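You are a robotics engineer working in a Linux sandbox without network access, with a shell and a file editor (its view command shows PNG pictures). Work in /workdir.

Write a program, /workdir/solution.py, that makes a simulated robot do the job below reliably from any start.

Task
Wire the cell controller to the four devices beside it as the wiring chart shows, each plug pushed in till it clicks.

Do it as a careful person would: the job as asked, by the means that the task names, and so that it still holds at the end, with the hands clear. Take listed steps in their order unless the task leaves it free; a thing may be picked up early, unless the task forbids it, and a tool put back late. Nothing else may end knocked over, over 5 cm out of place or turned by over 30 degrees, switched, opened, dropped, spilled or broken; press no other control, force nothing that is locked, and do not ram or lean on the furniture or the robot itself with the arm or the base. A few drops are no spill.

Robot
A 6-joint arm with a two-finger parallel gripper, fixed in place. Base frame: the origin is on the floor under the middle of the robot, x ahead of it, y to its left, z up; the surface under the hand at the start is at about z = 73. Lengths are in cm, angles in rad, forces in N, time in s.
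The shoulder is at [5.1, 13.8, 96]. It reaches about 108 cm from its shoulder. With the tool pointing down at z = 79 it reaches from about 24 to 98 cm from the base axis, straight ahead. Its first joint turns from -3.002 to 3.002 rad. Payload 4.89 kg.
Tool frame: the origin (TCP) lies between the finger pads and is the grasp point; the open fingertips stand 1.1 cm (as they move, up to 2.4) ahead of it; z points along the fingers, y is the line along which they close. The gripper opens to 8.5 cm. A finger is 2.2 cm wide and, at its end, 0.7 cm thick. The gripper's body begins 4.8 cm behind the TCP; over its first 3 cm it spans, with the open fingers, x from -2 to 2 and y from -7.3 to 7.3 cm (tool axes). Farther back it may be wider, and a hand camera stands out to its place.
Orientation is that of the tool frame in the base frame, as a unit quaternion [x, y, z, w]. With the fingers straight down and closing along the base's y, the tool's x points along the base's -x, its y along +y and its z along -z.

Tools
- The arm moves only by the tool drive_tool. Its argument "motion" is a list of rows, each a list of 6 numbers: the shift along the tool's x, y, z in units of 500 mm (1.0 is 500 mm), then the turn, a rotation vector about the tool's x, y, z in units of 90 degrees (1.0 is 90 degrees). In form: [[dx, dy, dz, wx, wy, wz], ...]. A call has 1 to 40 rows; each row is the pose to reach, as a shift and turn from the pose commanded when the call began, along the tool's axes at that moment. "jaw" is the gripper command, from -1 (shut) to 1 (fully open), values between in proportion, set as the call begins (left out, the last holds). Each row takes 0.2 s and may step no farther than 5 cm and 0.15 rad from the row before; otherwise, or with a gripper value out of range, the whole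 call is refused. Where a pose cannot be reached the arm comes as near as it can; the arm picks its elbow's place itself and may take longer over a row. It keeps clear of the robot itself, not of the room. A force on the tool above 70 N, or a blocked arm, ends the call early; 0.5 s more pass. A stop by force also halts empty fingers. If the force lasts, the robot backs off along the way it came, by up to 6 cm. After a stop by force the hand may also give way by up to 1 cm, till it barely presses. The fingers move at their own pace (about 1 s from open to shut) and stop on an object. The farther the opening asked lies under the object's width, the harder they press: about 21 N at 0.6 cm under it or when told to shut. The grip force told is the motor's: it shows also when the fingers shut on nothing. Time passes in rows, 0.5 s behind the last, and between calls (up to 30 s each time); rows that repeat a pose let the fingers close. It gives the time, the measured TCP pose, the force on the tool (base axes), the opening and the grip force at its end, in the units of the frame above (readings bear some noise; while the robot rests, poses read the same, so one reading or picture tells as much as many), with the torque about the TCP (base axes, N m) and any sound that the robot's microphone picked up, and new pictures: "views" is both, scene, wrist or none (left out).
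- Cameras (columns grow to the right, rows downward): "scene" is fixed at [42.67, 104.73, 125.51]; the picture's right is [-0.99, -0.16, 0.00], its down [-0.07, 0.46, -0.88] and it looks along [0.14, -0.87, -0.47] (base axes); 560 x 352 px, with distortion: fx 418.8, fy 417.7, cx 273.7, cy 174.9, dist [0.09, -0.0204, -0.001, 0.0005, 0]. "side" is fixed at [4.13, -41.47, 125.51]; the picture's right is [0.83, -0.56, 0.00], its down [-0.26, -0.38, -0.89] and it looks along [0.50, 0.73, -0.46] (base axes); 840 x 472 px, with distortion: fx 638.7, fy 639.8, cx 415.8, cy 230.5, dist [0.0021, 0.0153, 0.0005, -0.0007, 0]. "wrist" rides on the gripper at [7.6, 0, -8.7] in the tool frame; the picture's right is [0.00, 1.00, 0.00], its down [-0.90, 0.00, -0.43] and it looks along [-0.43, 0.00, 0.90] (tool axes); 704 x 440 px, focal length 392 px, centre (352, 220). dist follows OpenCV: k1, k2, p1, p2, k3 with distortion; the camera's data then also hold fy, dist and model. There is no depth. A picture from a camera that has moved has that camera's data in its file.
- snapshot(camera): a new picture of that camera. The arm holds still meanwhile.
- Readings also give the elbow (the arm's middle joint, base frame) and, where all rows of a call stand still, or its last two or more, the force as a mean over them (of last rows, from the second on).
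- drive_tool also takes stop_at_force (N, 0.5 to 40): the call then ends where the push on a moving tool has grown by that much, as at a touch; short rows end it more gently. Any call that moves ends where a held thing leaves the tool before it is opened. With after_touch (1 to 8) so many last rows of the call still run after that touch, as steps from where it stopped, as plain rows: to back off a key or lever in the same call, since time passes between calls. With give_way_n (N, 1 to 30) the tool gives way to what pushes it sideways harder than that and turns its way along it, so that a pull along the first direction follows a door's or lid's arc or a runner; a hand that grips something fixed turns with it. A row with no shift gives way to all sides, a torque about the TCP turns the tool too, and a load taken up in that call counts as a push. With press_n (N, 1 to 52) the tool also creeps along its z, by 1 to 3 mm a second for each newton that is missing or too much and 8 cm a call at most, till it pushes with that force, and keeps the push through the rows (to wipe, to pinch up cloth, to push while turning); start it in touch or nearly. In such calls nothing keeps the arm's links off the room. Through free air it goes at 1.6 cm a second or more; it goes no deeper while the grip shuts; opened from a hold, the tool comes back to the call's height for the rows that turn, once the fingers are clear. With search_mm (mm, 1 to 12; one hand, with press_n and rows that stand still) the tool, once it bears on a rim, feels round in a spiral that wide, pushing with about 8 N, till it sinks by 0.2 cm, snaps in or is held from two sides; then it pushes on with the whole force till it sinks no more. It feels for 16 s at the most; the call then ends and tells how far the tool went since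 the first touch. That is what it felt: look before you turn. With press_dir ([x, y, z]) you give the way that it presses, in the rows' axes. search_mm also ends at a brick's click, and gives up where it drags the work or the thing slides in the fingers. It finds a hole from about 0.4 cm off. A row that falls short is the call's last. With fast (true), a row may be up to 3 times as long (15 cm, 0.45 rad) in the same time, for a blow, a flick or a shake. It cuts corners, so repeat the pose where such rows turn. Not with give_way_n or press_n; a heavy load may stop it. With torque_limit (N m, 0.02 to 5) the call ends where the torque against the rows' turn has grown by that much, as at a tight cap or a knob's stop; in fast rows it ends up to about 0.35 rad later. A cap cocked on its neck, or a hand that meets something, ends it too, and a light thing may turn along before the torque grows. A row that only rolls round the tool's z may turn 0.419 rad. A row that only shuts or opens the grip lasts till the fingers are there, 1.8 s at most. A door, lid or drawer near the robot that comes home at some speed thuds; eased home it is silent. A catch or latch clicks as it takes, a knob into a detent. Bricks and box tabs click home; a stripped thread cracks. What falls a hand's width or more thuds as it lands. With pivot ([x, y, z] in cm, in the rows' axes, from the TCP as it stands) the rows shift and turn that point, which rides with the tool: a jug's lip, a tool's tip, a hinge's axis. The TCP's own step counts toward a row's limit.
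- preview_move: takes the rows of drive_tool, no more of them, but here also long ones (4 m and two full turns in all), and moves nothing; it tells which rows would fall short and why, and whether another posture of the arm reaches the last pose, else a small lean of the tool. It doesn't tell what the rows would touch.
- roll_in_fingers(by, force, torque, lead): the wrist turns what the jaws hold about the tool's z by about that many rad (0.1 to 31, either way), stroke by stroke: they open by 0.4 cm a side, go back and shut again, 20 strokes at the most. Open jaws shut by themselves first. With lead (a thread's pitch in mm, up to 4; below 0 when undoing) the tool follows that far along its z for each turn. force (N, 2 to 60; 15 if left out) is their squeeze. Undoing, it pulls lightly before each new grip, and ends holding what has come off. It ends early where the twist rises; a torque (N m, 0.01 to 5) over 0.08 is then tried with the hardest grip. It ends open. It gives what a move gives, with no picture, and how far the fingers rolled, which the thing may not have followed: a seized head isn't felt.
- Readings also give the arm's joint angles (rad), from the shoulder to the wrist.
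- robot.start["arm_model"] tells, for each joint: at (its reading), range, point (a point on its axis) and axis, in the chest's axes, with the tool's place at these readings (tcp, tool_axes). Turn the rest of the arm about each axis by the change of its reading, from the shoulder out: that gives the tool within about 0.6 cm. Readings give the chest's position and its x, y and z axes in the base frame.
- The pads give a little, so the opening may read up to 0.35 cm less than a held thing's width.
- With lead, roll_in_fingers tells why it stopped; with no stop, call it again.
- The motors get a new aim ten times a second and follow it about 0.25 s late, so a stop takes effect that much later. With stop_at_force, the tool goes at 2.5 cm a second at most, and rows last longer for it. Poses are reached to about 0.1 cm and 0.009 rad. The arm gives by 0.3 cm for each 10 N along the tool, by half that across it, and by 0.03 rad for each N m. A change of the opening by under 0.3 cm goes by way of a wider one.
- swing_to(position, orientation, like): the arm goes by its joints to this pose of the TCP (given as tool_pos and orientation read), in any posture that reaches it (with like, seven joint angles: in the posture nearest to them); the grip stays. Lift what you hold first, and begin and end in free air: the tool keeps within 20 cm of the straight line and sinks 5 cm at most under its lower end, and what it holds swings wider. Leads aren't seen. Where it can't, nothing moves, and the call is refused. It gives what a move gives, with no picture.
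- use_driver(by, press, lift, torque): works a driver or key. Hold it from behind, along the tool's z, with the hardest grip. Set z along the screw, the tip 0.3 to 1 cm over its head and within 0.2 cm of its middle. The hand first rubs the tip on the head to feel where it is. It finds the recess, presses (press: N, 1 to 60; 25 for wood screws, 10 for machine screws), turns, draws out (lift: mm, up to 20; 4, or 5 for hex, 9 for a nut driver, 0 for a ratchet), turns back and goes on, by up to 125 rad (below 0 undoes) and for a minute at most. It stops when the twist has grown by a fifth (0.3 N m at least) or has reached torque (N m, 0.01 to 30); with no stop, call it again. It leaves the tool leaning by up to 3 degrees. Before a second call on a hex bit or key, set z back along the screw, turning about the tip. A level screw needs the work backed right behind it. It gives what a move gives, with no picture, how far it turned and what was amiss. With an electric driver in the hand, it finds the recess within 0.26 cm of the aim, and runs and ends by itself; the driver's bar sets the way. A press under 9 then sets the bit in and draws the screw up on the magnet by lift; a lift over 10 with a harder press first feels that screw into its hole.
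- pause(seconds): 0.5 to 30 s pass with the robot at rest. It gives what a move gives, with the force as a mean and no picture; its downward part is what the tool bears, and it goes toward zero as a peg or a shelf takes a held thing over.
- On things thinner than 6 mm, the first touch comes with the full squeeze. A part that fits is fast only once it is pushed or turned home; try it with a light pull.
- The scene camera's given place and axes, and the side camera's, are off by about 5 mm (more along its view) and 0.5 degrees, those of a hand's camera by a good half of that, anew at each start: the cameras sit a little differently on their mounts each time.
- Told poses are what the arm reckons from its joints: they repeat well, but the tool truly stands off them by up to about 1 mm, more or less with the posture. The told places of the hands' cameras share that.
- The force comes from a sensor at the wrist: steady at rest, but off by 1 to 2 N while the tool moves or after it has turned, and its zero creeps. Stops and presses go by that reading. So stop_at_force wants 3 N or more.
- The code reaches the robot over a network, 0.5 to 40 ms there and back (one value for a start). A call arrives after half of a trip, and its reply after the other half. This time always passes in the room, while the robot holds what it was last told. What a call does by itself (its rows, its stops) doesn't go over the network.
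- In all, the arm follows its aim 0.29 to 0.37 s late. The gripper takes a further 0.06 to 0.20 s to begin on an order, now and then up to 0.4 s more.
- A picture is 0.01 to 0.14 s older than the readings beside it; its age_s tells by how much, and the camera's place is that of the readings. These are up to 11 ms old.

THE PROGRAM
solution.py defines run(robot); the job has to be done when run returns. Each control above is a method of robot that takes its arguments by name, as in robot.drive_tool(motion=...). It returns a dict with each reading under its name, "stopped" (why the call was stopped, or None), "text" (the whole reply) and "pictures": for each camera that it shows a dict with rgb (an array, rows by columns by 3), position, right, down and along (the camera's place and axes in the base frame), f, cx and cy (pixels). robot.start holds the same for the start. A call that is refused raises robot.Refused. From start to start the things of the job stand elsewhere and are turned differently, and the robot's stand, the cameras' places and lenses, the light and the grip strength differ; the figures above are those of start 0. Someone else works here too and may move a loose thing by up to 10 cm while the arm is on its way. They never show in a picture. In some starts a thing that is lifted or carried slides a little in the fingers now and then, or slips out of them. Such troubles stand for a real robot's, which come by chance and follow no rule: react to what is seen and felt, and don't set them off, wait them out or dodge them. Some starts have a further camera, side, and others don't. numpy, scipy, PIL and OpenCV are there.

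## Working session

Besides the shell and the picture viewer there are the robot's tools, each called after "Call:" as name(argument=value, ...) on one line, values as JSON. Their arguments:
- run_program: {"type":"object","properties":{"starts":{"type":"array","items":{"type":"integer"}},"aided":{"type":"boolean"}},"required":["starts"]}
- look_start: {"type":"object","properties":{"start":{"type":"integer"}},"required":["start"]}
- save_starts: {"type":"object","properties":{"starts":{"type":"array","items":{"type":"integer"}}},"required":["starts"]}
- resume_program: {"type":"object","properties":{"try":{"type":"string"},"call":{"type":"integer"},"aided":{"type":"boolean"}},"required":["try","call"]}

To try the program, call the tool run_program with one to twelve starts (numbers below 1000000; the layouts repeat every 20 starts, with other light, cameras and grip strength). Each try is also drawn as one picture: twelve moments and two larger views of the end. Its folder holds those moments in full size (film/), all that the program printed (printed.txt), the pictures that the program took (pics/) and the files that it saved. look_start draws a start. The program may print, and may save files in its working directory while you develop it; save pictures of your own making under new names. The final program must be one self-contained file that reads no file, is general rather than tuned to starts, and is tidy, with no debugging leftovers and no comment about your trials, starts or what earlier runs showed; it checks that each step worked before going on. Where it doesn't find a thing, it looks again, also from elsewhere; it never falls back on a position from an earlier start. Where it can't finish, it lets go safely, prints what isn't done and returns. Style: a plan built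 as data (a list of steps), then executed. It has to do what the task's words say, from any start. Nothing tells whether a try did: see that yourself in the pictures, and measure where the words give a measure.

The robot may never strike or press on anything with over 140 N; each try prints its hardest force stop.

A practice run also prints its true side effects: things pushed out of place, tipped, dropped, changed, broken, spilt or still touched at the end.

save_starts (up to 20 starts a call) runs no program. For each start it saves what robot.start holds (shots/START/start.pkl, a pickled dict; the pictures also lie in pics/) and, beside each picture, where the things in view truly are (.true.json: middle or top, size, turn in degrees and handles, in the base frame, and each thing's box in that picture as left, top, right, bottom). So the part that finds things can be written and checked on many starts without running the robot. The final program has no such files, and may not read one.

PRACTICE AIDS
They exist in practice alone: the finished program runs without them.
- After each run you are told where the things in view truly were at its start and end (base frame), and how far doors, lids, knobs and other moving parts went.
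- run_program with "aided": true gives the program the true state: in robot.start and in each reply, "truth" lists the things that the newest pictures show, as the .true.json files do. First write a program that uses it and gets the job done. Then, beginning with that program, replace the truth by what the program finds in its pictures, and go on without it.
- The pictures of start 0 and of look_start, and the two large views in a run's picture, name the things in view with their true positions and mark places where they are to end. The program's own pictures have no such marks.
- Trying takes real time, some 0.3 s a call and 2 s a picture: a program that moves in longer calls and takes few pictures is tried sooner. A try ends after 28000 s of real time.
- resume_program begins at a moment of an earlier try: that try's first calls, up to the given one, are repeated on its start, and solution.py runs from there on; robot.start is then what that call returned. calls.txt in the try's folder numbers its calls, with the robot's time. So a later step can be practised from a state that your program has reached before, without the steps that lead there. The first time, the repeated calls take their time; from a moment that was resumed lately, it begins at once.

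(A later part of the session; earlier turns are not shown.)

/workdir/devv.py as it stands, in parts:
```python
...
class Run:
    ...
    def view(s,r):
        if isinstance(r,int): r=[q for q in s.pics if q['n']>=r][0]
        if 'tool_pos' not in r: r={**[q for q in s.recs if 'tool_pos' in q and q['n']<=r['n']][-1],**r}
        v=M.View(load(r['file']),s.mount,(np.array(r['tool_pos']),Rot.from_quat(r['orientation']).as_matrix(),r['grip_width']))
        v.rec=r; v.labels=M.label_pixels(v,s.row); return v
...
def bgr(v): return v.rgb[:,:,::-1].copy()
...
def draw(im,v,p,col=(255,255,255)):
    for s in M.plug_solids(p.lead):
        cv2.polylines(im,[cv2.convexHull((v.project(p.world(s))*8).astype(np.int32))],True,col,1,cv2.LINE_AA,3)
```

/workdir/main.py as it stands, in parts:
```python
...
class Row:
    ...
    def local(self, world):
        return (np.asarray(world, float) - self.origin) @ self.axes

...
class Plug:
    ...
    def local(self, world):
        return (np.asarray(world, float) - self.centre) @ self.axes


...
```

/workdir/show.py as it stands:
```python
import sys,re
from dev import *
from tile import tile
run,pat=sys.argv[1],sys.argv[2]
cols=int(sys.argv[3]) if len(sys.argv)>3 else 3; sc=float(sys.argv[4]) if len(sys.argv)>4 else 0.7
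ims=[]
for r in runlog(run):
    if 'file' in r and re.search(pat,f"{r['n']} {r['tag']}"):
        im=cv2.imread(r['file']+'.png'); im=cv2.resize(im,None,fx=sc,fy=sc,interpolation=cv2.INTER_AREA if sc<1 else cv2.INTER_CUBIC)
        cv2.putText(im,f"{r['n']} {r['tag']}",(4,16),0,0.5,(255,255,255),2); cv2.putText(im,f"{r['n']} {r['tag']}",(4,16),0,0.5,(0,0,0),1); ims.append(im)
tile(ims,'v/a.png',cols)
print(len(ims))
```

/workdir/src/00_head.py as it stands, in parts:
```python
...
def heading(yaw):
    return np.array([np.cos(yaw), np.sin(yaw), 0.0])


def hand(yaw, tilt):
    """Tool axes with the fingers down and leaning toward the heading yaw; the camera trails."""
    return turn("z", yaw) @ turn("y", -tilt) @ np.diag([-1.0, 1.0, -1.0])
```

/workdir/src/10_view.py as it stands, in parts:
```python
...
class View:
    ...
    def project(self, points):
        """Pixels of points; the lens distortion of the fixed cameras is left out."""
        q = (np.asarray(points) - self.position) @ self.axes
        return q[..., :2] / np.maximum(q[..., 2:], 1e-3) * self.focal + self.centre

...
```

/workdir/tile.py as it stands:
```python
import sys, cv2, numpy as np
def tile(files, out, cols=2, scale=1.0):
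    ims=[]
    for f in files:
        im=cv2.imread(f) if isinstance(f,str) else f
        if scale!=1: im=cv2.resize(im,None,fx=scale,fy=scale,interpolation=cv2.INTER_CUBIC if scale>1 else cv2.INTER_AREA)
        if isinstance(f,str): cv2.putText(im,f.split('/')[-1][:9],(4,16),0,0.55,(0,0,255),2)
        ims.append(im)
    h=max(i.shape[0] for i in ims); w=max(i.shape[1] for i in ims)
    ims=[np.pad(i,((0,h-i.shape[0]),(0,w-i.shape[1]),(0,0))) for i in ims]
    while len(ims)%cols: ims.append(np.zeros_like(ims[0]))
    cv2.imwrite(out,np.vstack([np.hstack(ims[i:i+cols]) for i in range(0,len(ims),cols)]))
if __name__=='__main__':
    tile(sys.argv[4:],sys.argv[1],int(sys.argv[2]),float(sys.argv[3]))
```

Call:
run_program(starts=[0,1,4,9,15,19], aided=true)

```text
start 0: the program ran to its end; ended at 688 s after 369 calls; force stops 0; side effects: none; picture: runs/008_start0/film.png
truly, at the start (base frame, cm): blue lead middle [41.9, 46.2, 73.3]; blue plug middle [52.4, 51.3, 73.7], turned -75.0 degrees; blue plug middle [53.5, 47.0, 73.7], turned -75.0 degrees; green lead middle [52.9, 55.1, 73.3]; green plug middle [63.1, 51.5, 73.7], turned -106.0 degrees; green plug middle [61.8, 47.3, 73.7], turned -106.0 degrees; red lead middle [44.5, 39.5, 73.3]; red plug middle [55.7, 42.3, 73.7], turned -87.0 degrees; red plug middle [55.9, 37.9, 73.7], turned -87.0 degrees; orange lead middle [52.2, 25.7, 73.4]; orange plug middle [63.5, 24.1, 73.7], turned -107.0 degrees; orange plug middle [62.2, 19.9, 73.7], turned -109.0 degrees; black lead middle [48.3, 32.2, 73.4]; black plug middle [60.0, 33.4, 73.7], turned -94.0 degrees; black plug middle [59.5, 29.2, 73.7], turned -94.0 degrees; purple lead middle [52.4, -7.8, 73.3]
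truly, at the end (base frame, cm): blue lead middle [55.6, 51.7, 74.5]; blue plug middle [65.3, 64.0, 75.8], turned -90.0 degrees; blue plug middle [65.3, 40.7, 75.8], turned -90.0 degrees; green lead middle [54.9, 45.6, 74.4]; green plug middle [65.3, 49.8, 75.8], turned -90.0 degrees; green plug middle [65.3, 37.3, 75.8], turned -90.0 degrees; red lead middle [55.0, 44.2, 74.7]; red plug middle [65.1, 54.2, 75.8], turned -90.0 degrees; red plug middle [65.1, 33.9, 75.8], turned -90.0 degrees; orange lead middle [55.0, 19.5, 74.3]; orange plug middle [65.0, 30.4, 75.8], turned -88.0 degrees; orange plug middle [65.1, 11.8, 75.8], turned -90.0 degrees; black lead middle [55.8, 16.1, 74.6]; black plug middle [65.3, 27.1, 75.8], turned -89.0 degrees; black plug middle [65.3, 4.2, 75.8], turned -91.0 degrees; purple lead middle [54.4, 15.9, 74.7]
16 blue 1 [-13.1  16.5] 15 m0.99 wire a-0.3 t14 o2.7 d1.5 c0.5
37 blue DATA [-14.2  20.7] 15 m0.98 wire a-1.1 t26 o2.2 d2.5 c2.7
58 green 2 [-4.8 16.9] -16 m0.99 wire a-0.3 t14 o2.7 d2.0 c0.6
79 green DATA [-2.7 20.6] 14 m0.99 wire a-0.3 t14 o2.7 d1.8 c0.5
100 red 3 [-10.6   7.4] 3 m0.99 wire a-0.3 t14 o2.7 d0.0 c0.0
120 red POWER [-10.8  11.8] 3 m0.99 pull a-5.7 t4 o1.4 d7.8 c4.6
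132 red POWER [-18.9  12.3] 59 m0.99 wire a-0.7 t14 o2.7 d2.1 c1.0
153 orange 4 [-3.  -6.4] -17 m0.99 wire a-0.3 t14 o2.7 d0.0 c0.0
173 orange POWER [ -6.7 -10. ] -24 m0.99 wire a-0.3 t14 o2.7 d0.0 c0.0
197 black VENT [-7.1  2.7] 16 m0.94 pull a-7.2 t4 o1.4 d7.3 c4.6
209 black VENT [-6.9 -0.3] 25 m0.93 pull a-11.4 t4 o1.4 d13.8 c138.8
221 black VENT [-10.5   3.5] 67 m0.95 wire a-0.3 t14 o2.2 d2.0 c1.1
243 black 5 [-14.1   0.3] 73 m0.94 wire a-0.3 t14 o2.7 d0.0 c0.0
263 purple 6 [ -5.5 -30.7] 31 m0.99 wire a-0.7 t14 o2.7 d0.0 c2.4
283 purple CLAMP [ -5.7 -29.8] -49 m0.99 wire a0.0 t14 o2.7 d1.4 c1.3
304 yellow 7 [ -5.7 -16.7] 10 m0.99 pull a-3.3 t4 o1.4 d5.3 c6.5
316 yellow 7 [-10.2 -14. ] 12 m0.99 wire a-0.3 t14 o2.7 d0.0 c0.0
336 yellow SIGNAL [ -5.4 -20.9] 2 m0.99 pull a-11.1 t4 o1.4 d14.3 c19.1
348 yellow SIGNAL [-17.9 -24.7] -38 m0.99 wire a-0.3 t14 o2.7 d0.0 c0.0
END real 1370 calls 369

start 1: the program ran to its end; ended at 842 s after 411 calls; force stops 0; side effects: none; picture: runs/008_start1/film.png
truly, at the start (base frame, cm): blue lead middle [62.6, 39.1, 73.4]; blue plug middle [71.1, 47.1, 73.7], turned -57.0 degrees; blue plug middle [73.4, 43.4, 73.7], turned -58.0 degrees; green lead middle [52.3, 50.5, 73.3]; green plug middle [64.0, 50.3, 73.7], turned -102.0 degrees; green plug middle [63.1, 46.0, 73.7], turned -102.0 degrees; red lead middle [58.2, 34.6, 73.3]; red plug middle [69.3, 37.5, 73.7], turned -86.0 degrees; red plug middle [69.6, 33.1, 73.7], turned -87.0 degrees; orange lead middle [61.4, 10.8, 73.3]; orange plug middle [71.2, 16.4, 73.7], turned -67.0 degrees; orange plug middle [72.9, 12.4, 73.7], turned -67.0 degrees; black lead middle [59.4, 24.5, 73.3]; black plug middle [70.5, 27.9, 73.7], turned -84.0 degrees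; black plug middle [71.0, 23.5, 73.7], turned -84.0 degrees; purple lead middle [50.9, -2.0, 73.3]
truly, at the end (base frame, cm): blue lead middle [65.5, 47.5, 74.4]; blue plug middle [75.3, 59.0, 75.8], turned -90.0 degrees; blue plug middle [75.3, 35.7, 75.8], turned -90.0 degrees; green lead middle [64.1, 38.9, 74.5]; green plug middle [75.1, 44.7, 75.9], turned -86.0 degrees; green plug middle [75.2, 32.4, 75.9], turned -93.0 degrees; red lead middle [65.0, 39.4, 74.8]; red plug middle [75.1, 49.2, 75.8], turned -90.0 degrees; red plug middle [75.1, 28.9, 75.8], turned -91.0 degrees; orange lead middle [64.9, 16.4, 74.3]; orange plug middle [75.1, 25.5, 75.8], turned -90.0 degrees; orange plug middle [75.1, 6.8, 75.8], turned -90.0 degrees; black lead middle [65.5, 10.5, 74.5]; black plug middle [75.3, 22.1, 75.8], turned -89.0 degrees; black plug middle [75.3, -0.8, 75.8], turned -91.0 degrees; purple lead middle [64.5, 10.9, 74.5]
16 blue 1 [-3.2 17.8] 32 m0.99 wire a-0.3 t14 o2.7 d1.7 c0.5
37 blue DATA [-6.8 21.1] 25 m0.99 wire a-0.3 t14 o2.7 d1.5 c0.5
58 green 2 [-13.6  20.6] -17 m0.99 pull a-10.1 t4 o1.4 d12.3 c5.5
70 green 2 [-25.5  22.7] -5 m0.98 wire a-0.3 t14 o2.2 d1.4 c1.1
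91 green DATA [-21.6  26.9] 83 m0.99 wire a-0.3 t14 o2.7 d1.5 c0.4
112 red 3 [-6.9  7.9] -30 m0.99 pull a-7.6 t4 o1.4 d9.8 c6.7
124 red 3 [-11.6   8.2] -38 m0.99 pull a-12.5 t4 o1.4 d14.8 c6.7
140 red 3 [-12.5  13.6] -65 m0.99 pull a-13.7 t4 o1.4 d13.8 c6.1
156 red POWER [-14.3  26.9] -63 m0.99 pull a-4.8 t4 o1.4 d4.8 c4.0
168 red 3 [-25.2  25.9] -68 m0.99 wire a-0.3 t14 o2.7 d0.0 c0.0
188 red POWER [-13.7  29.4] 58 m0.99 pull a-10.7 t4 o1.4 d12.8 c6.3
200 red POWER [-28.4  20. ] 100 m0.99 wire a-0.3 t14 o2.7 d0.0 c0.0
220 orange POWER [ -3.6 -13.1] 23 m0.99 wire a-0.3 t14 o2.7 d0.0 c0.0
240 orange 4 [-6.6 -9.3] 30 m0.99 wire a-0.3 t14 o2.7 d1.2 c0.4
265 black VENT [-5.7 -1.9] 7 m0.96 pull a-11.7 t4 o1.4 d15.3 c6.1
277 black VENT [-20.8  -4.4] 5 m0.94 wire a-0.3 t14 o2.7 d0.6 c0.2
298 black 5 [-18.   -2.3] 81 m0.98 wire a0.0 t14 o2.7 d0.0 c1.0
318 purple 6 [-14.4 -27.1] -12 m0.99 wire a-0.3 t14 o2.7 d0.0 c0.0
338 purple CLAMP [-14.  -30.8] -63 m0.99 wire a0.0 t14 o2.7 d0.0 c0.7
358 yellow 7 [-12.9 -17.5] 6 m0.99 pull a-8.0 t4 o1.4 d10.3 c5.1
370 yellow 7 [-22.8 -16.6] -12 m0.99 wire a-0.3 t14 o2.7 d1.6 c0.5
391 yellow SIGNAL [-17.  -22.7] -67 m0.99 wire a-0.3 t14 o2.7 d0.0 c0.0
END real 1524 calls 411

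start 4: the program ran to its end; ended at 832 s after 406 calls; force stops 6, the hardest at 215 N; side effects: none; picture: runs/008_start4/film.png
truly, at the start (base frame, cm): blue lead middle [50.1, 52.2, 73.4]; blue plug middle [61.6, 53.4, 73.7], turned -96.0 degrees; blue plug middle [61.2, 49.0, 73.7], turned -96.0 degrees; green lead middle [42.7, 46.9, 73.2]; green plug middle [53.9, 50.2, 73.7], turned -84.0 degrees; green plug middle [54.3, 45.8, 73.7], turned -84.0 degrees; red lead middle [51.2, 42.7, 73.3]; red plug middle [62.8, 45.0, 73.7], turned -99.0 degrees; red plug middle [62.1, 40.7, 73.7], turned -99.0 degrees; orange lead middle [54.3, 19.0, 73.3]; orange plug middle [64.4, 23.9, 73.7], turned -74.0 degrees; orange plug middle [66.0, 19.7, 73.7], turned -76.0 degrees; black lead middle [53.7, 26.6, 73.3]; black plug middle [63.3, 33.2, 73.7], turned -67.0 degrees; black plug middle [65.1, 29.1, 73.7], turned -67.0 degrees; purple lead middle [50.5, -4.3, 73.3]
truly, at the end (base frame, cm): blue lead middle [60.4, 52.2, 74.4]; blue plug middle [70.3, 64.0, 75.8], turned -90.0 degrees; blue plug middle [70.3, 40.7, 75.8], turned -90.0 degrees; green lead middle [55.2, 49.6, 73.9]; green plug middle [70.2, 49.7, 75.8], turned -87.0 degrees; green plug middle [57.4, 39.5, 73.7], turned -146.0 degrees; red lead middle [60.1, 43.3, 74.6]; red plug middle [70.1, 54.2, 75.8], turned -90.0 degrees; red plug middle [70.1, 33.9, 75.8], turned -91.0 degrees; orange lead middle [59.8, 21.1, 74.4]; orange plug middle [70.1, 30.5, 75.8], turned -89.0 degrees; orange plug middle [70.1, 11.8, 75.8], turned -90.0 degrees; black lead middle [53.7, 26.6, 73.3]; black plug middle [63.3, 33.2, 73.7], turned -66.0 degrees; black plug middle [65.1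, 29.1, 73.7], turned -67.0 degrees; purple lead middle [59.4, 16.4, 74.5]
16 blue 1 [-10.5  18.5] -6 m0.99 wire a-0.3 t14 o2.7 d1.7 c0.5
37 blue DATA [-9.9 22.8] 10 m0.99 wire a-0.3 t14 o2.7 d1.6 c0.5
58 green 2 [-15.7  18.8] 18 m0.98 pull a-4.8 t4 o1.4 d4.8 c4.1
70 green 2 [-19.2  16.9] 16 m0.99 wire a-0.3 t14 o2.7 d1.7 c0.5
91 green DATA [-16.7  20.4] 46 m0.98 pull a-4.3 t4 o1.4 d4.3 c3.9
103 green DATA [-20.6  17.9] 65 m0.99 wire a-0.3 t14 o2.7 d1.4 c0.4
124 red 3 [-4.4 11.2] 4 m0.99 pull a-6.7 t4 o1.4 d8.8 c28.3
136 red 3 [-7.6  4.6] -1 m0.99 pull a-9.3 t4 o1.4 d11.8 c5.4
148 red 3 [-17.    1.1] -21 m0.99 wire a-0.7 t26 o2.7 d3.0 c1.9
169 red POWER [-11.9  12.9] 30 m0.99 wire a-1.1 t26 o2.2 d3.4 c4.1
190 orange 4 [-7.1 -6.6] 17 m0.99 wire a-0.3 t14 o2.2 d0.0 c0.8
210 orange POWER [ -5.4 -10.6] -10 m0.99 wire a-0.3 t14 o2.7 d0.0 c0.0
230 ! the black plug is not where it was; trying again
234 ! the black plug is not where it was; trying again
238 ! the black plug is not where it was; trying again
242 ! the black plug is not where it was; trying again
246 ! the black plug is not where it was; trying again
250 ! the black plug is not where it was; trying again
254 ! the black plug is not where it was; trying again
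258 ! the black plug is not where it was; trying again
262 ! the black plug is not where it was; trying again
262 ! an end of the black lead could not be plugged in
266 ! the black plug is not where it was; trying again
270 ! the black plug is not where it was; trying again
274 ! the black plug is not where it was; trying again
278 ! the black plug is not where it was; trying again
282 ! the black plug is not where it was; trying again
286 ! the black plug is not where it was; trying again
290 ! the black plug is not where it was; trying again
294 ! the black plug is not where it was; trying again
298 ! the black plug is not where it was; trying again
298 ! an end of the black lead could not be plugged in
302 purple 6 [-10.1 -31.2] 7 m0.99 wire a-0.7 t14 o2.7 d0.0 c0.4
322 purple CLAMP [-10.2 -31.9] -63 m0.99 wire a0.0 t14 o2.7 d0.0 c1.0
342 yellow 7 [ -8.7 -17.3] -5 m0.99 pull a-5.6 t4 o1.4 d7.8 c68.5
354 yellow 7 [-12.4 -12.6] 2 m0.99 pull a-9.3 t4 o1.4 d11.8 c5.4
366 yellow 7 [-24.2 -13.3] 13 m0.99 wire a-0.3 t14 o2.7 d0.0 c0.0
386 yellow SIGNAL [-16.3 -22.8] -65 m0.99 wire a-0.3 t14 o2.7 d0.0 c0.0
END real 1455 calls 406

start 9: the program ran to its end; ended at 753 s after 390 calls; force stops 57, the hardest at 140 N; side effects: none; picture: runs/008_start9/film.png
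truly, at the start (base frame, cm): blue lead middle [36.8, 39.3, 73.3]; blue plug middle [45.8, 46.7, 73.7], turned -62.0 degrees; blue plug middle [47.9, 42.8, 73.7], turned -62.0 degrees; green lead middle [40.6, 53.3, 73.3]; green plug middle [50.6, 59.2, 73.7], turned -70.0 degrees; green plug middle [52.1, 55.1, 73.7], turned -70.0 degrees; red lead middle [43.8, 35.2, 73.4]; red plug middle [55.0, 38.0, 73.7], turned -82.0 degrees; red plug middle [55.1, 34.2, 73.7], turned -84.0 degrees; orange lead middle [37.8, 22.0, 73.3]; orange plug middle [49.1, 19.8, 73.7], turned -112.0 degrees; orange plug middle [47.4, 15.7, 73.7], turned -112.0 degrees; black lead middle [45.9, 27.3, 73.3]; black plug middle [57.4, 25.6, 73.7], turned -106.0 degrees; black plug middle [56.1, 21.4, 73.7], turned -110.0 degrees; purple lead middle [40.9, -1.4, 73.4]
truly, at the end (base frame, cm): blue lead middle [50.6, 47.4, 74.4]; blue plug middle [60.3, 59.0, 75.8], turned -90.0 degrees; blue plug middle [60.3, 35.7, 75.8], turned -90.0 degrees; green lead middle [49.2, 38.7, 74.4]; green plug middle [60.3, 44.8, 75.8], turned -90.0 degrees; green plug middle [60.3, 32.3, 75.8], turned -90.0 degrees; red lead middle [50.0, 39.0, 74.5]; red plug middle [60.1, 49.2, 75.8], turned -90.0 degrees; red plug middle [60.1, 28.9, 75.8], turned -91.0 degrees; orange lead middle [50.1, 17.0, 74.5]; orange plug middle [60.1, 25.5, 75.8], turned -90.0 degrees; orange plug middle [60.1, 6.8, 75.8], turned -90.0 degrees; black lead middle [46.7, 25.9, 73.3]; black plug middle [58.1, 25.7, 73.7], turned -106.0 degrees; black plug middle [57.8, 21.2, 73.7], turned -104.0 degrees; purple lead middle [49.6, 10.8, 74.7]
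  -5.9] -16 m0.99 wire a-0.3 t26 o2.7 d0.0 c0.4
185 orange POWER [-14.   -9.8] -25 m0.99 wire a-0.3 t14 o2.7 d1.1 c0.3
206 ! the black plug is not where it was; trying again
210 ! the black plug is not where it was; trying again
214 ! the black plug is not where it was; trying again
218 ! the black plug is not where it was; trying again
222 ! the black plug is not where it was; trying again
226 ! the black plug is not where it was; trying again
230 ! the black plug is not where it was; trying again
234 ! the black plug is not where it was; trying again
238 ! the black plug is not where it was; trying again
238 ! an end of the black lead could not be plugged in
242 ! the black plug is not where it was; trying again
246 ! the black plug is not where it was; trying again
250 ! the black plug is not where it was; trying again
254 ! the black plug is not where it was; trying again
258 ! the black plug is not where it was; trying again
262 ! the black plug is not where it was; trying again
266 ! the black plug is not where it was; trying again
270 ! the black plug is not where it was; trying again
274 ! the black plug is not where it was; trying again
274 ! an end of the black lead could not be plugged in
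278 purple 6 [ -9.1 -27.7] -14 m0.99 wire a0.0 t14 o2.7 d0.0 c0.3
298 purple CLAMP [-11.7 -29. ] -63 m0.99 wire a-0.3 t14 o2.7 d0.0 c0.0
318 ! the yellow plug is not where it was; trying again
322 ! the yellow plug is not where it was; trying again
326 ! the yellow plug is not where it was; trying again
330 ! the yellow plug is not where it was; trying again
334 ! the yellow plug is not where it was; trying again
338 ! the yellow plug is not where it was; trying again
342 ! the yellow plug is not where it was; trying again
346 ! the yellow plug is not where it was; trying again
350 ! the yellow plug is not where it was; trying again
350 ! an end of the yellow lead could not be plugged in
354 ! the yellow plug is not where it was; trying again
358 ! the yellow plug is not where it was; trying again
362 ! the yellow plug is not where it was; trying again
366 ! the yellow plug is not where it was; trying again
370 ! the yellow plug is not where it was; trying again
374 ! the yellow plug is not where it was; trying again
378 ! the yellow plug is not where it was; trying again
382 ! the yellow plug is not where it was; trying again
386 ! the yellow plug is not where it was; trying again
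386 ! an end of the yellow lead could not be plugged in
END real 1371 calls 390

start 15: the program ran to its end; ended at 1575 s after 783 calls; force stops 28, the hardest at 104 N; side effects: none; picture: runs/008_start15/film.png
truly, at the start (base frame, cm): blue lead middle [42.6, 46.1, 73.4]; blue plug middle [55.3, 47.4, 73.7], turned -87.0 degrees; blue plug middle [52.5, 43.4, 73.7], turned -85.0 degrees; green lead middle [42.4, 50.9, 73.4]; green plug middle [50.5, 59.3, 73.7], turned -55.0 degrees; green plug middle [53.1, 55.7, 73.7], turned -55.0 degrees; red lead middle [47.9, 38.0, 73.3]; red plug middle [59.3, 36.5, 73.7], turned -109.0 degrees; red plug middle [57.9, 32.3, 73.7], turned -109.0 degrees; orange lead middle [39.3, 20.8, 73.4]; orange plug middle [50.7, 18.8, 73.7], turned -111.0 degrees; orange plug middle [49.0, 14.5, 73.7], turned -111.0 degrees; black lead middle [46.0, 21.6, 73.9]; black plug middle [56.7, 25.9, 73.7], turned -78.0 degrees; black plug middle [57.6, 21.6, 73.7], turned -78.0 degrees; purple lead middle [34.6, -2.9, 73.3]
truly, at the end (base frame, cm): blue lead middle [50.7, 46.4, 74.5]; blue plug middle [60.3, 59.0, 75.8], turned -90.0 degrees; blue plug middle [60.2, 35.6, 75.8], turned -87.0 degrees; green lead middle [53.0, 38.3, 75.2]; green plug middle [60.3, 32.3, 75.8], turned -90.0 degrees; green plug middle [60.3, 44.8, 75.9], turned -89.0 degrees; red lead middle [53.0, 38.1, 75.2]; red plug middle [60.0, 49.1, 75.9], turned -87.0 degrees; red plug middle [60.1, 28.9, 75.8], turned -90.0 degrees; orange lead middle [57.5, 37.0, 73.8]; orange plug middle [60.1, 25.5, 75.8], turned -90.0 degrees; orange plug middle [54.0, 50.7, 73.7], turned 85.0 degrees; black lead middle [54.0, 50.6,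 73.6]; black plug middle [53.5, 41.6, 73.7], turned 146.0 degrees; black plug middle [46.1, 39.3, 73.7], turned 147.0 degrees; purple lead middle [49.5, 11.0, 74.4]
4 d15.3 c47.3
592 ! the fingers shut to 0.00 cm at the yellow plug; trying again
599 yellow SIGNAL [-20.2   7.5] -122 m0.98 pull a-14.5 t4 o1.4 d14.8 c74.4
603 ! the fingers shut to 0.00 cm at the yellow plug; trying again
610 yellow SIGNAL [-20.2   7.5] -121 m0.98 pull a-14.6 t4 o1.4 d16.8 c54.7
614 ! the fingers shut to 0.00 cm at the yellow plug; trying again
621 yellow SIGNAL [-20.2   7.6] -120 m0.98 shift a1.2 t18 o2.2 d1.2 c104.2
624 ! the fingers met something beside the yellow plug; trying again
630 yellow SIGNAL [-20.2   7.6] -120 m0.99 pull a-14.4 t4 o1.4 d16.8 c65.4
634 ! the fingers shut to 0.00 cm at the yellow plug; trying again
641 yellow SIGNAL [-20.3   7.6] -120 m0.98 pull a-13.4 t4 o1.4 d15.8 c102.9
645 ! the fingers shut to 0.00 cm at the yellow plug; trying again
652 yellow SIGNAL [-20.3   7.6] -118 m0.98 pull a-14.0 t4 o1.4 d16.3 c38.8
656 ! the fingers shut to 0.00 cm at the yellow plug; trying again
663 yellow SIGNAL [-20.3   7.6] -118 m0.99 pull a-14.3 t4 o1.4 d16.8 c70.2
667 ! the fingers shut to 0.00 cm at the yellow plug; trying again
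674 yellow SIGNAL [-20.3   7.6] -117 m0.98 pull a-15.0 t4 o1.4 d17.3 c60.6
678 ! the fingers shut to 0.00 cm at the yellow plug; trying again
680 ! an end of the yellow lead could not be plugged in
685 yellow SIGNAL [-20.3   7.6] -117 m0.99 pull a-15.0 t4 o1.4 d17.3 c81.0
689 ! the fingers shut to 0.00 cm at the yellow plug; trying again
696 yellow SIGNAL [-20.3   7.7] -117 m0.99 pull a-14.1 t4 o1.4 d16.3 c68.9
700 ! the fingers shut to 0.00 cm at the yellow plug; trying again
707 yellow SIGNAL [-20.3   7.8] -117 m0.99 pull a-14.1 t4 o1.4 d16.3 c79.4
711 ! the fingers shut to 0.00 cm at the yellow plug; trying again
718 yellow SIGNAL [-20.3   7.8] -117 m0.98 pull a-14.1 t4 o1.4 d16.3 c70.6
722 ! the fingers shut to 0.00 cm at the yellow plug; trying again
729 yellow SIGNAL [-20.3   7.7] -117 m0.99 shift a1.2 t18 o2.2 d1.2 c86.2
732 ! the fingers met something beside the yellow plug; trying again
738 yellow SIGNAL [-20.3   7.7] -117 m0.99 shift a1.2 t18 o2.2 d1.1 c88.9
741 ! the fingers met something beside the yellow plug; trying again
747 yellow SIGNAL [-20.3   7.8] -117 m0.98 pull a-13.0 t4 o1.4 d15.3 c95.8
751 ! the fingers shut to 0.00 cm at the yellow plug; trying again
758 yellow SIGNAL [-20.4   7.8] -116 m0.99 pull a-12.8 t4 o1.4 d15.3 c91.3
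770 yellow SIGNAL [-20.1  15.2] -137 m0.99 shift a0.0 t18 o2.7 d0.0 c6.7
778 ! an end of the yellow lead could not be plugged in
END real 3177 calls 783

start 19: the program ran to its end; ended at 792 s after 400 calls; force stops 15, the hardest at 280 N; side effects: none; picture: runs/008_start19/film.png
truly, at the start (base frame, cm): blue lead middle [77.8, 0.1, 73.3]; blue plug middle [88.0, -5.4, 73.7], turned -128.0 degrees; blue plug middle [85.4, -8.9, 73.7], turned -133.0 degrees; green lead middle [83.8, 7.2, 73.3]; green plug middle [93.6, 0.9, 73.7], turned -134.0 degrees; green plug middle [90.5, -2.3, 73.7], turned -134.0 degrees; red lead middle [70.4, -2.1, 73.4]; red plug middle [76.5, -12.0, 73.7], turned -156.0 degrees; red plug middle [72.5, -13.3, 73.7], turned -164.0 degrees; orange lead middle [52.5, -22.2, 73.3]; orange plug middle [63.0, -26.7, 73.7], turned -124.0 degrees; orange plug middle [60.6, -30.3, 73.7], turned -124.0 degrees; black lead middle [64.4, -15.7, 73.3]; black plug middle [75.1, -20.5, 73.7], turned -126.0 degrees; black plug middle [72.5, -24.1, 73.7], turned -126.0 degrees; purple lead middle [46.2, -33.4, 73.3]
truly, at the end (base frame, cm): blue lead middle [82.9, -2.8, 74.5]; blue plug middle [98.5, -0.9, 75.8], turned -135.0 degrees; blue plug middle [82.0, -17.4, 75.8], turned -135.0 degrees; green lead middle [78.5, -6.5, 74.2]; green plug middle [88.5, -10.9, 75.8], turned -135.0 degrees; green plug middle [79.6, -19.8, 75.8], turned -135.0 degrees; red lead middle [77.5, -7.5, 74.6]; red plug middle [91.4, -7.7, 75.8], turned -135.0 degrees; red plug middle [77.1, -22.1, 75.8], turned -135.0 degrees; orange lead middle [60.8, -23.8, 74.3]; orange plug middle [74.7, -24.5, 75.8], turned -135.0 degrees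; orange plug middle [61.5, -37.7, 75.8], turned -135.0 degrees; black lead middle [64.4, -15.7, 73.3]; black plug middle [75.1, -20.5, 73.7], turned -126.0 degrees; black plug middle [72.5, -24.1, 73.7], turned -126.0 degrees; purple lead middle [55.9, -28.8, 74.4]
16 blue 1 [-5.  18.5] 2 m0.99 wire a-0.3 t14 o2.7 d1.7 c0.5
37 blue DATA [-5.6 22.8] 19 m0.99 wire a-0.3 t14 o2.7 d1.7 c0.5
58 green 2 [-6.1 26.9] 1 m0.99 wire a-0.3 t14 o2.7 d1.6 c0.5
79 green DATA [-5.  31.6] 42 m0.98 pull a-3.3 t4 o1.4 d5.3 c4.9
91 green DATA [-4.  26.9] 35 m0.99 wire a-0.3 t14 o2.7 d1.6 c0.5
112 red 3 [-10.8   6.4] -27 m0.99 pull a-5.3 t4 o1.4 d7.3 c4.8
124 red 3 [-16.9   8.6] -29 m0.99 pull a-5.3 t4 o1.4 d5.3 c4.2
136 red 3 [-21.2  10.2] -41 m0.99 wire a0.0 t14 o2.7 d0.0 c0.3
156 red POWER [-12.9  11.7] -8 m0.99 pull a-8.0 t4 o1.4 d8.8 c4.8
168 red POWER [-21.7  10.5] 68 m0.99 wire a-0.7 t14 o2.7 d1.2 c0.8
189 orange POWER [ -7.3 -14.1] 11 m0.99 wire a-0.3 t14 o2.7 d0.0 c0.0
209 orange 4 [-8.  -9.8] 15 m0.99 wire a-0.3 t14 o2.7 d0.0 c0.0
229 ! the black plug is not where it was; trying again
233 ! the black plug is not where it was; trying again
237 ! the black plug is not where it was; trying again
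241 ! the black plug is not where it was; trying again
245 ! the black plug is not where it was; trying again
249 ! the black plug is not where it was; trying again
253 ! the black plug is not where it was; trying again
257 ! the black plug is not where it was; trying again
261 ! the black plug is not where it was; trying again
261 ! an end of the black lead could not be plugged in
265 ! the black plug is not where it was; trying again
269 ! the black plug is not where it was; trying again
273 ! the black plug is not where it was; trying again
277 ! the black plug is not where it was; trying again
281 ! the black plug is not where it was; trying again
285 ! the black plug is not where it was; trying again
289 ! the black plug is not where it was; trying again
293 ! the black plug is not where it was; trying again
297 ! the black plug is not where it was; trying again
297 ! an end of the black lead could not be plugged in
301 purple 6 [ -3.5 -26.8] -37 m0.99 wire a0.0 t26 o2.7 d1.9 c1.9
322 purple CLAMP [ -6.  -30.1] -55 m0.99 wire a0.0 t14 o2.7 d1.6 c0.9
347 yellow 7 [-11.7 -19.7] -2 m0.99 pull a-9.6 t4 o1.4 d11.8 c5.4
359 yellow 7 [-23.3 -17.9] -3 m0.99 wire a-0.3 t14 o2.7 d0.0 c0.0
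379 yellow SIGNAL [-18.5 -24.1] -76 m0.99 wire a-0.3 t14 o2.7 d1.6 c0.5
END real 1448 calls 400
```

```bash
cd /workdir; cat > stops.py <<'E'
from devv import *
import sys
for run in sys.argv[1:]:
    R=Run(run); k=0
    for r in R.recs:
        if r.get('stopped') or (r.get('heard') and 'snap'!=r['heard']):
            k+=1
            if k>7: break
            A=Rot.from_quat(r['orientation']).as_matrix()
            print(run,r['n'],r['tag'],R.row.local(r['tool_pos']).round(1),'tilt',round(np.degrees(np.arcsin(A[:,2]@M.heading(R.row.yaw)))),np.round(r['contact_force']),r.get('heard'),str(r.get('stopped'))[:70])
E
python stops.py 008_start{0,1,4,9,15,19}
```

```text
008_start0 214 black take [-18.6  -7.7   2.8] tilt 3 [ 2. -0.  1.] None stopped in row 5: the force on the tool changed by as much as was aske
008_start0 341 yellow take [-27.5 -21.7   2.7] tilt 4 [ 3.  1. -0.] None stopped in row 14: the force on the tool changed by as much as was ask
008_start1 117 red take [-18.8  14.1   2.7] tilt 3 [ 2.  1. -0.] None stopped in row 8: the force on the tool changed by as much as was aske
008_start4 129 red take [-15.1   2.7   2.8] tilt 4 [2. 1. 1.] None stopped in row 10: the force on the tool changed by as much as was ask
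008_start4 133 red locate [-7.6  9.4 20.1] tilt 0 [-2. -0. -1.] pop None
008_start4 237 black inspect [-25.2  58.3  14.3] tilt 30 [-11. -43. -26.] None stopped in row 3: the force on the tool passed its limit at 215 N (the
008_start4 256 black inspect [-30.4  56.7  17.1] tilt 30 [ 1. -6.  0.] None stopped in row 2: the force on the tool passed its limit at 70 N (the 
008_start4 257 black inspect [-31.7  57.3  16.7] tilt 32 [ 2. -6.  2.] None stopped in row 3: the force on the tool passed its limit at 90 N (the 
008_start4 259 black locate [-35.4  57.2  15.1] tilt 20 [ 2. -6.  1.] None stopped in row 4: the force on the tool passed its limit at 80 N (the 
008_start4 264 black inspect [-25.8  57.4  16.9] tilt 31 [  7. -18. -15.] None stopped in row 3: the force on the tool passed its limit at 133 N (the
008_start9 203 black locate [-17.1  57.   15.5] tilt 38 [ 2. -6.  1.] None stopped in row 22: the force on the tool passed its limit at 70 N (the
008_start9 204 black inspect [-16.9  57.3  15.2] tilt 39 [ 1. -2.  1.] None stopped in row 2: the force on the tool passed its limit at 82 N (the 
008_start9 205 black inspect [-16.9  57.3  15.1] tilt 39 [2. 0. 0.] None stopped in row 2: the force on the tool passed its limit at 70 N (the 
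008_start9 207 black locate [-11.9  57.3  15.2] tilt 27 [ 2. -3.  1.] None stopped in row 4: the force on the tool passed its limit at 70 N (the 
008_start9 208 black inspect [-12.6  57.8  15.2] tilt 27 [ -3. -11.   3.] None stopped in row 3: the force on the tool passed its limit at 117 N (the
008_start9 209 black inspect [-14.1  57.7  14.7] tilt 26 [ -3. -14.   1.] None stopped in row 3: the force on the tool passed its limit at 96 N (the 
008_start9 211 black locate [-15.5  57.3  15.4] tilt 18 [ 0. -6.  2.] None stopped in row 5: the force on the tool passed its limit at 86 N (the 
008_start15 61 green take [-5.3 37.3  3.3] tilt 10 [-0. -0.  1.] None stopped in row 5: the force on the tool changed by as much as was aske
008_start15 110 green let_go [-20.   36.1   3.9] tilt 18 [-0.  1. -1.] None stopped in row 5: the force on the tool changed by as much as was aske
008_start15 194 red take [-14.7  12.    2.9] tilt 4 [-0.  0.  2.] None stopped in row 5: the force on the tool changed by as much as was aske
008_start15 205 red take [-5.7 11.8  4. ] tilt 4 [-1. -0.  3.] None stopped in row 4: the force on the tool changed by as much as was aske
008_start15 215 red take [-15.   11.    3.1] tilt 3 [-0. -1.  2.] None stopped in row 5: the force on the tool changed by as much as was aske
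008_start15 269 orange take [-21.2  -4.9   2.5] tilt 4 [ 0. -0.  1.] None stopped in row 5: the force on the tool changed by as much as was aske
008_start15 281 orange take [-23.7  -5.1   2.6] tilt 4 [0. 0. 0.] None stopped in row 5: the force on the tool changed by as much as was aske
008_start19 115 red take [-15.8   8.9   2.6] tilt 4 [0. 0. 0.] None stopped in row 5: the force on the tool changed by as much as was aske
008_start19 236 black inspect [-27.   59.1  14.2] tilt 33 [  4.  -9. -62.] None stopped in row 3: the force on the tool passed its limit at 253 N (the
008_start19 237 black inspect [-27.3  58.8  13.7] tilt 34 [-1. -0. -2.] None stopped in row 1: the force on the tool passed its limit at 76 N (the 
008_start19 238 black locate [-27.4  59.   13.8] tilt 35 [-7. -5.  0.] None stopped in row 3: the force on the tool passed its limit at 82 N (the 
008_start19 239 black inspect [-27.6  59.3  13.9] tilt 35 [-9. -6.  2.] None stopped in row 2: the force on the tool passed its limit at 79 N (the 
008_start19 240 black inspect [-29.7  58.9  13.5] tilt 36 [ -9. -14.  -2.] None stopped in row 3: the force on the tool passed its limit at 82 N (the 
008_start19 260 black inspect [-28.8  58.4  16.9] tilt 28 [-13. -16. -19.] None stopped in row 3: the force on the tool passed its limit at 280 N (the
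```

```bash
cd /workdir && python show.py 008_start4 "^(22[6-9]|230) " 3 0.6; cp v/a.png v/b.png; python show.py 008_start9 "^(20[2-6]|31[5-8]) " 4 0.55
```

```text
4
8
```

View /workdir/v/a.png

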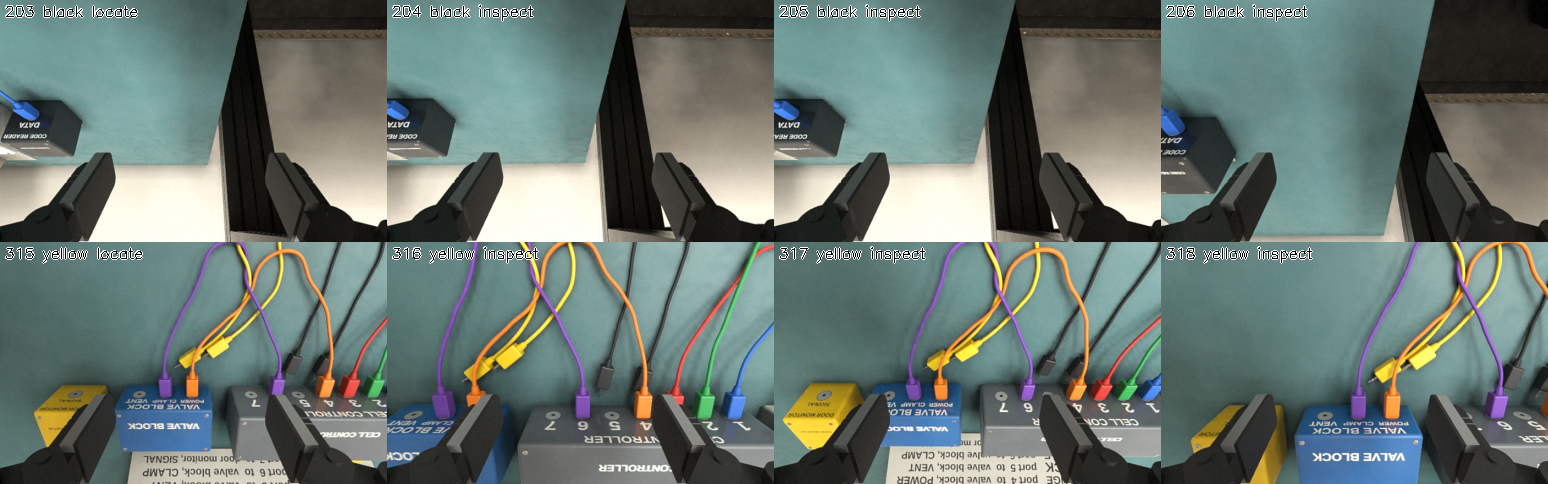

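```bash
cd /workdir && cat > grips.py <<'E'
from devv import *
import sys,re
# grips.py RUN lo hi [cols] : first inspect view of each grip, with plug, grip and draw
run=sys.argv[1]; lo,hi=int(sys.argv[2]),int(sys.argv[3]); R=Run(run); ims=[]
cols=int(sys.argv[4]) if len(sys.argv)>4 else 4
for r in R.recs:
    g=r.get('note',{}).get('grip')
    if g and lo<=r['n']<=hi:
        v=R.view(r['n']-1); im=bgr(v); p=r['note']['plug']; p=M.Plug(p['lead'],np.array(p['centre']),np.array(p['axes'])); draw(im,v,p)
        A=M.hand(g['yaw'],g['tilt']); tip=np.array(g['tip'])
        for s in (-1,1):
            q=tip+np.array([[a,s*(g['opening']/2+b),0] for a,b in ((-1.1,0),(1.1,0),(1.1,.75),(-1.1,.75))])@A.T
            cv2.polylines(im,[v.project(q).astype(np.int32)],True,(255,0,255),1,cv2.LINE_AA)
        cv2.arrowedLine(im,*[tuple(v.project(x).astype(int).tolist()) for x in (tip,tip+np.array(g['draw']))],(255,0,255),1,cv2.LINE_AA)
        im=cv2.resize(im[:330,72:632],None,fx=.7,fy=.7,interpolation=cv2.INTER_AREA)
        for c,w in (((255,255,255),3),((0,0,0),1)): cv2.putText(im,f"{r['n']} {p.lead} {g['use']} c{g['cost']:.0f}",(3,222),0,.5,c,w)
        ims.append(im)
tile(ims,'v/a.png',cols); print(len(ims))
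E
python grips.py 008_start4 55 190; cp v/a.png v/b.png; python grips.py 008_start15 0 300 5;  grep -v "^END" runs/008_start15/printed.txt | head -44 | cut -c1-90
```

```text
9
21
16 blue 1 [-9.2 17.8] 5 m0.99 wire a-0.3 t14 o2.7 d1.5 c0.5
37 blue DATA [-6.2 22. ] -6 m0.99 wire a-0.3 t14 o2.7 d1.8 c0.5
58 green 2 [-4.7 38.1] 44 m0.99 wire a-0.3 t14 o2.7 d0.0 c0.0
61 ! the fingers met something beside the green plug; trying again
67 green 2 [-4.7 38.1] 45 m0.99 pull a-3.3 t4 o1.4 d3.3 c4.8
79 green 2 [-7.6 37.2] 57 m0.99 pull a-3.3 t4 o1.4 d3.3 c19.0
91 green 2 [-9.9 35.4] 63 m0.99 pull a-3.3 t4 o1.4 d3.3 c16.7
103 green 2 [-12.2  33.5] 70 m0.98 shift a-1.7 t18 o2.2 d1.5 c12.4
117 green 2 [-13.8  36.9] 43 m0.99 wire a-0.3 t14 o2.7 d0.0 c0.0
137 green DATA [-14.7  29.4] 89 m0.96 wire a-0.3 t14 o2.7 d1.4 c0.4
158 red 3 [-3.6  6.7] -9 m0.99 pull a-6.3 t4 o1.4 d8.3 c5.4
170 red 3 [-10.9   1.1] -35 m0.99 wire a-0.3 t26 o2.7 d1.5 c0.9
191 red POWER [-2.4 10.9] -12 m0.99 pull a-12.1 t4 o1.4 d14.3 c8.3
195 ! the fingers shut to 0.00 cm at the red plug; trying again
202 red POWER [-2.3 11. ] -13 m0.99 pull a-3.3 t4 o1.4 d5.3 c60.7
205 ! the fingers met something beside the red plug; trying again
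212 red POWER [-2.3 11. ] -12 m0.99 pull a-12.4 t4 o1.4 d16.8 c27.4
215 ! the fingers met something beside the red plug; trying again
222 red POWER [-2.3 11. ] -12 m0.99 pull a-3.3 t4 o1.4 d5.3 c30.7
234 red POWER [-5.  16.1] 21 m0.99 wire a-0.3 t14 o2.7 d0.0 c0.0
254 orange 4 [-10.9  -6.6] -21 m0.99 pull a-5.8 t4 o1.4 d7.8 c6.0
266 orange 4 [-16.9  -5.8] -12 m0.99 pull a-4.3 t4 o1.4 d4.3 c4.8
278 orange 4 [-20.3  -5.5] -7 m0.99 pull a-3.3 t4 o1.4 d3.3 c5.7
290 orange 4 [-22.8  -7.2] -7 m0.98 wire a-1.1 t26 o2.2 d2.5 c2.5
293 ! the fingers met something beside the orange plug; trying again
299 orange 4 [-22.8  -7.2] -7 m0.97 pull a-3.3 t4 o1.4 d3.3 c4.6
311 orange 4 [-24.4  -8.2] -7 m0.99 pull a-3.3 t4 o1.4 d3.3 c28.3
323 orange 4 [-25.   -3.7] 22 m0.99 wire a-1.1 t14 o2.7 d2.7 c1.8
344 orange POWER [-19.4  -9.5] 9 m0.98 pull a-4.1 t4 o1.4 d6.3 c5.1
356 orange POWER [-26.3  -8.8] -64 m0.99 pull a-7.8 t4 o1.4 d9.8 c7.2
368 orange POWER [-23.  -6.] -96 m0.99 pull a-6.7 t4 o1.4 d8.8 c8.1
380 orange POWER [-18.5  -4.4] -98 m0.99 pull a-6.3 t4 o1.4 d6.3 c8.2
392 orange POWER [-20.1   1.7] -94 m0.99 pull a-4.8 t4 o1.4 d6.8 c8.1
404 orange POWER [-23.5   7.6] -91 m0.98 pull a-4.3 t4 o1.4 d6.3 c11.8
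416 orange POWER [-24.2  14.5] -102 m0.98 pull a-6.2 t4 o1.4 d8.8 c9.9
428 orange POWER [-20.   21.5] -130 m0.95 pull a-5.0 t4 o1.4 d10.8 c11.4
440 orange POWER [-18.   21.6] -158 m0.95 pull a-6.9 t4 o1.4 d9.3 c8.5
447 ! an end of the orange lead could not be plugged in
452 ! the black plug is not where it was; trying again
456 ! the black plug is not where it was; trying again
460 ! the black plug is not where it was; trying again
464 ! the black plug is not where it was; trying again
468 ! the black plug is not where it was; trying again
472 ! the black plug is not where it was; trying again
```

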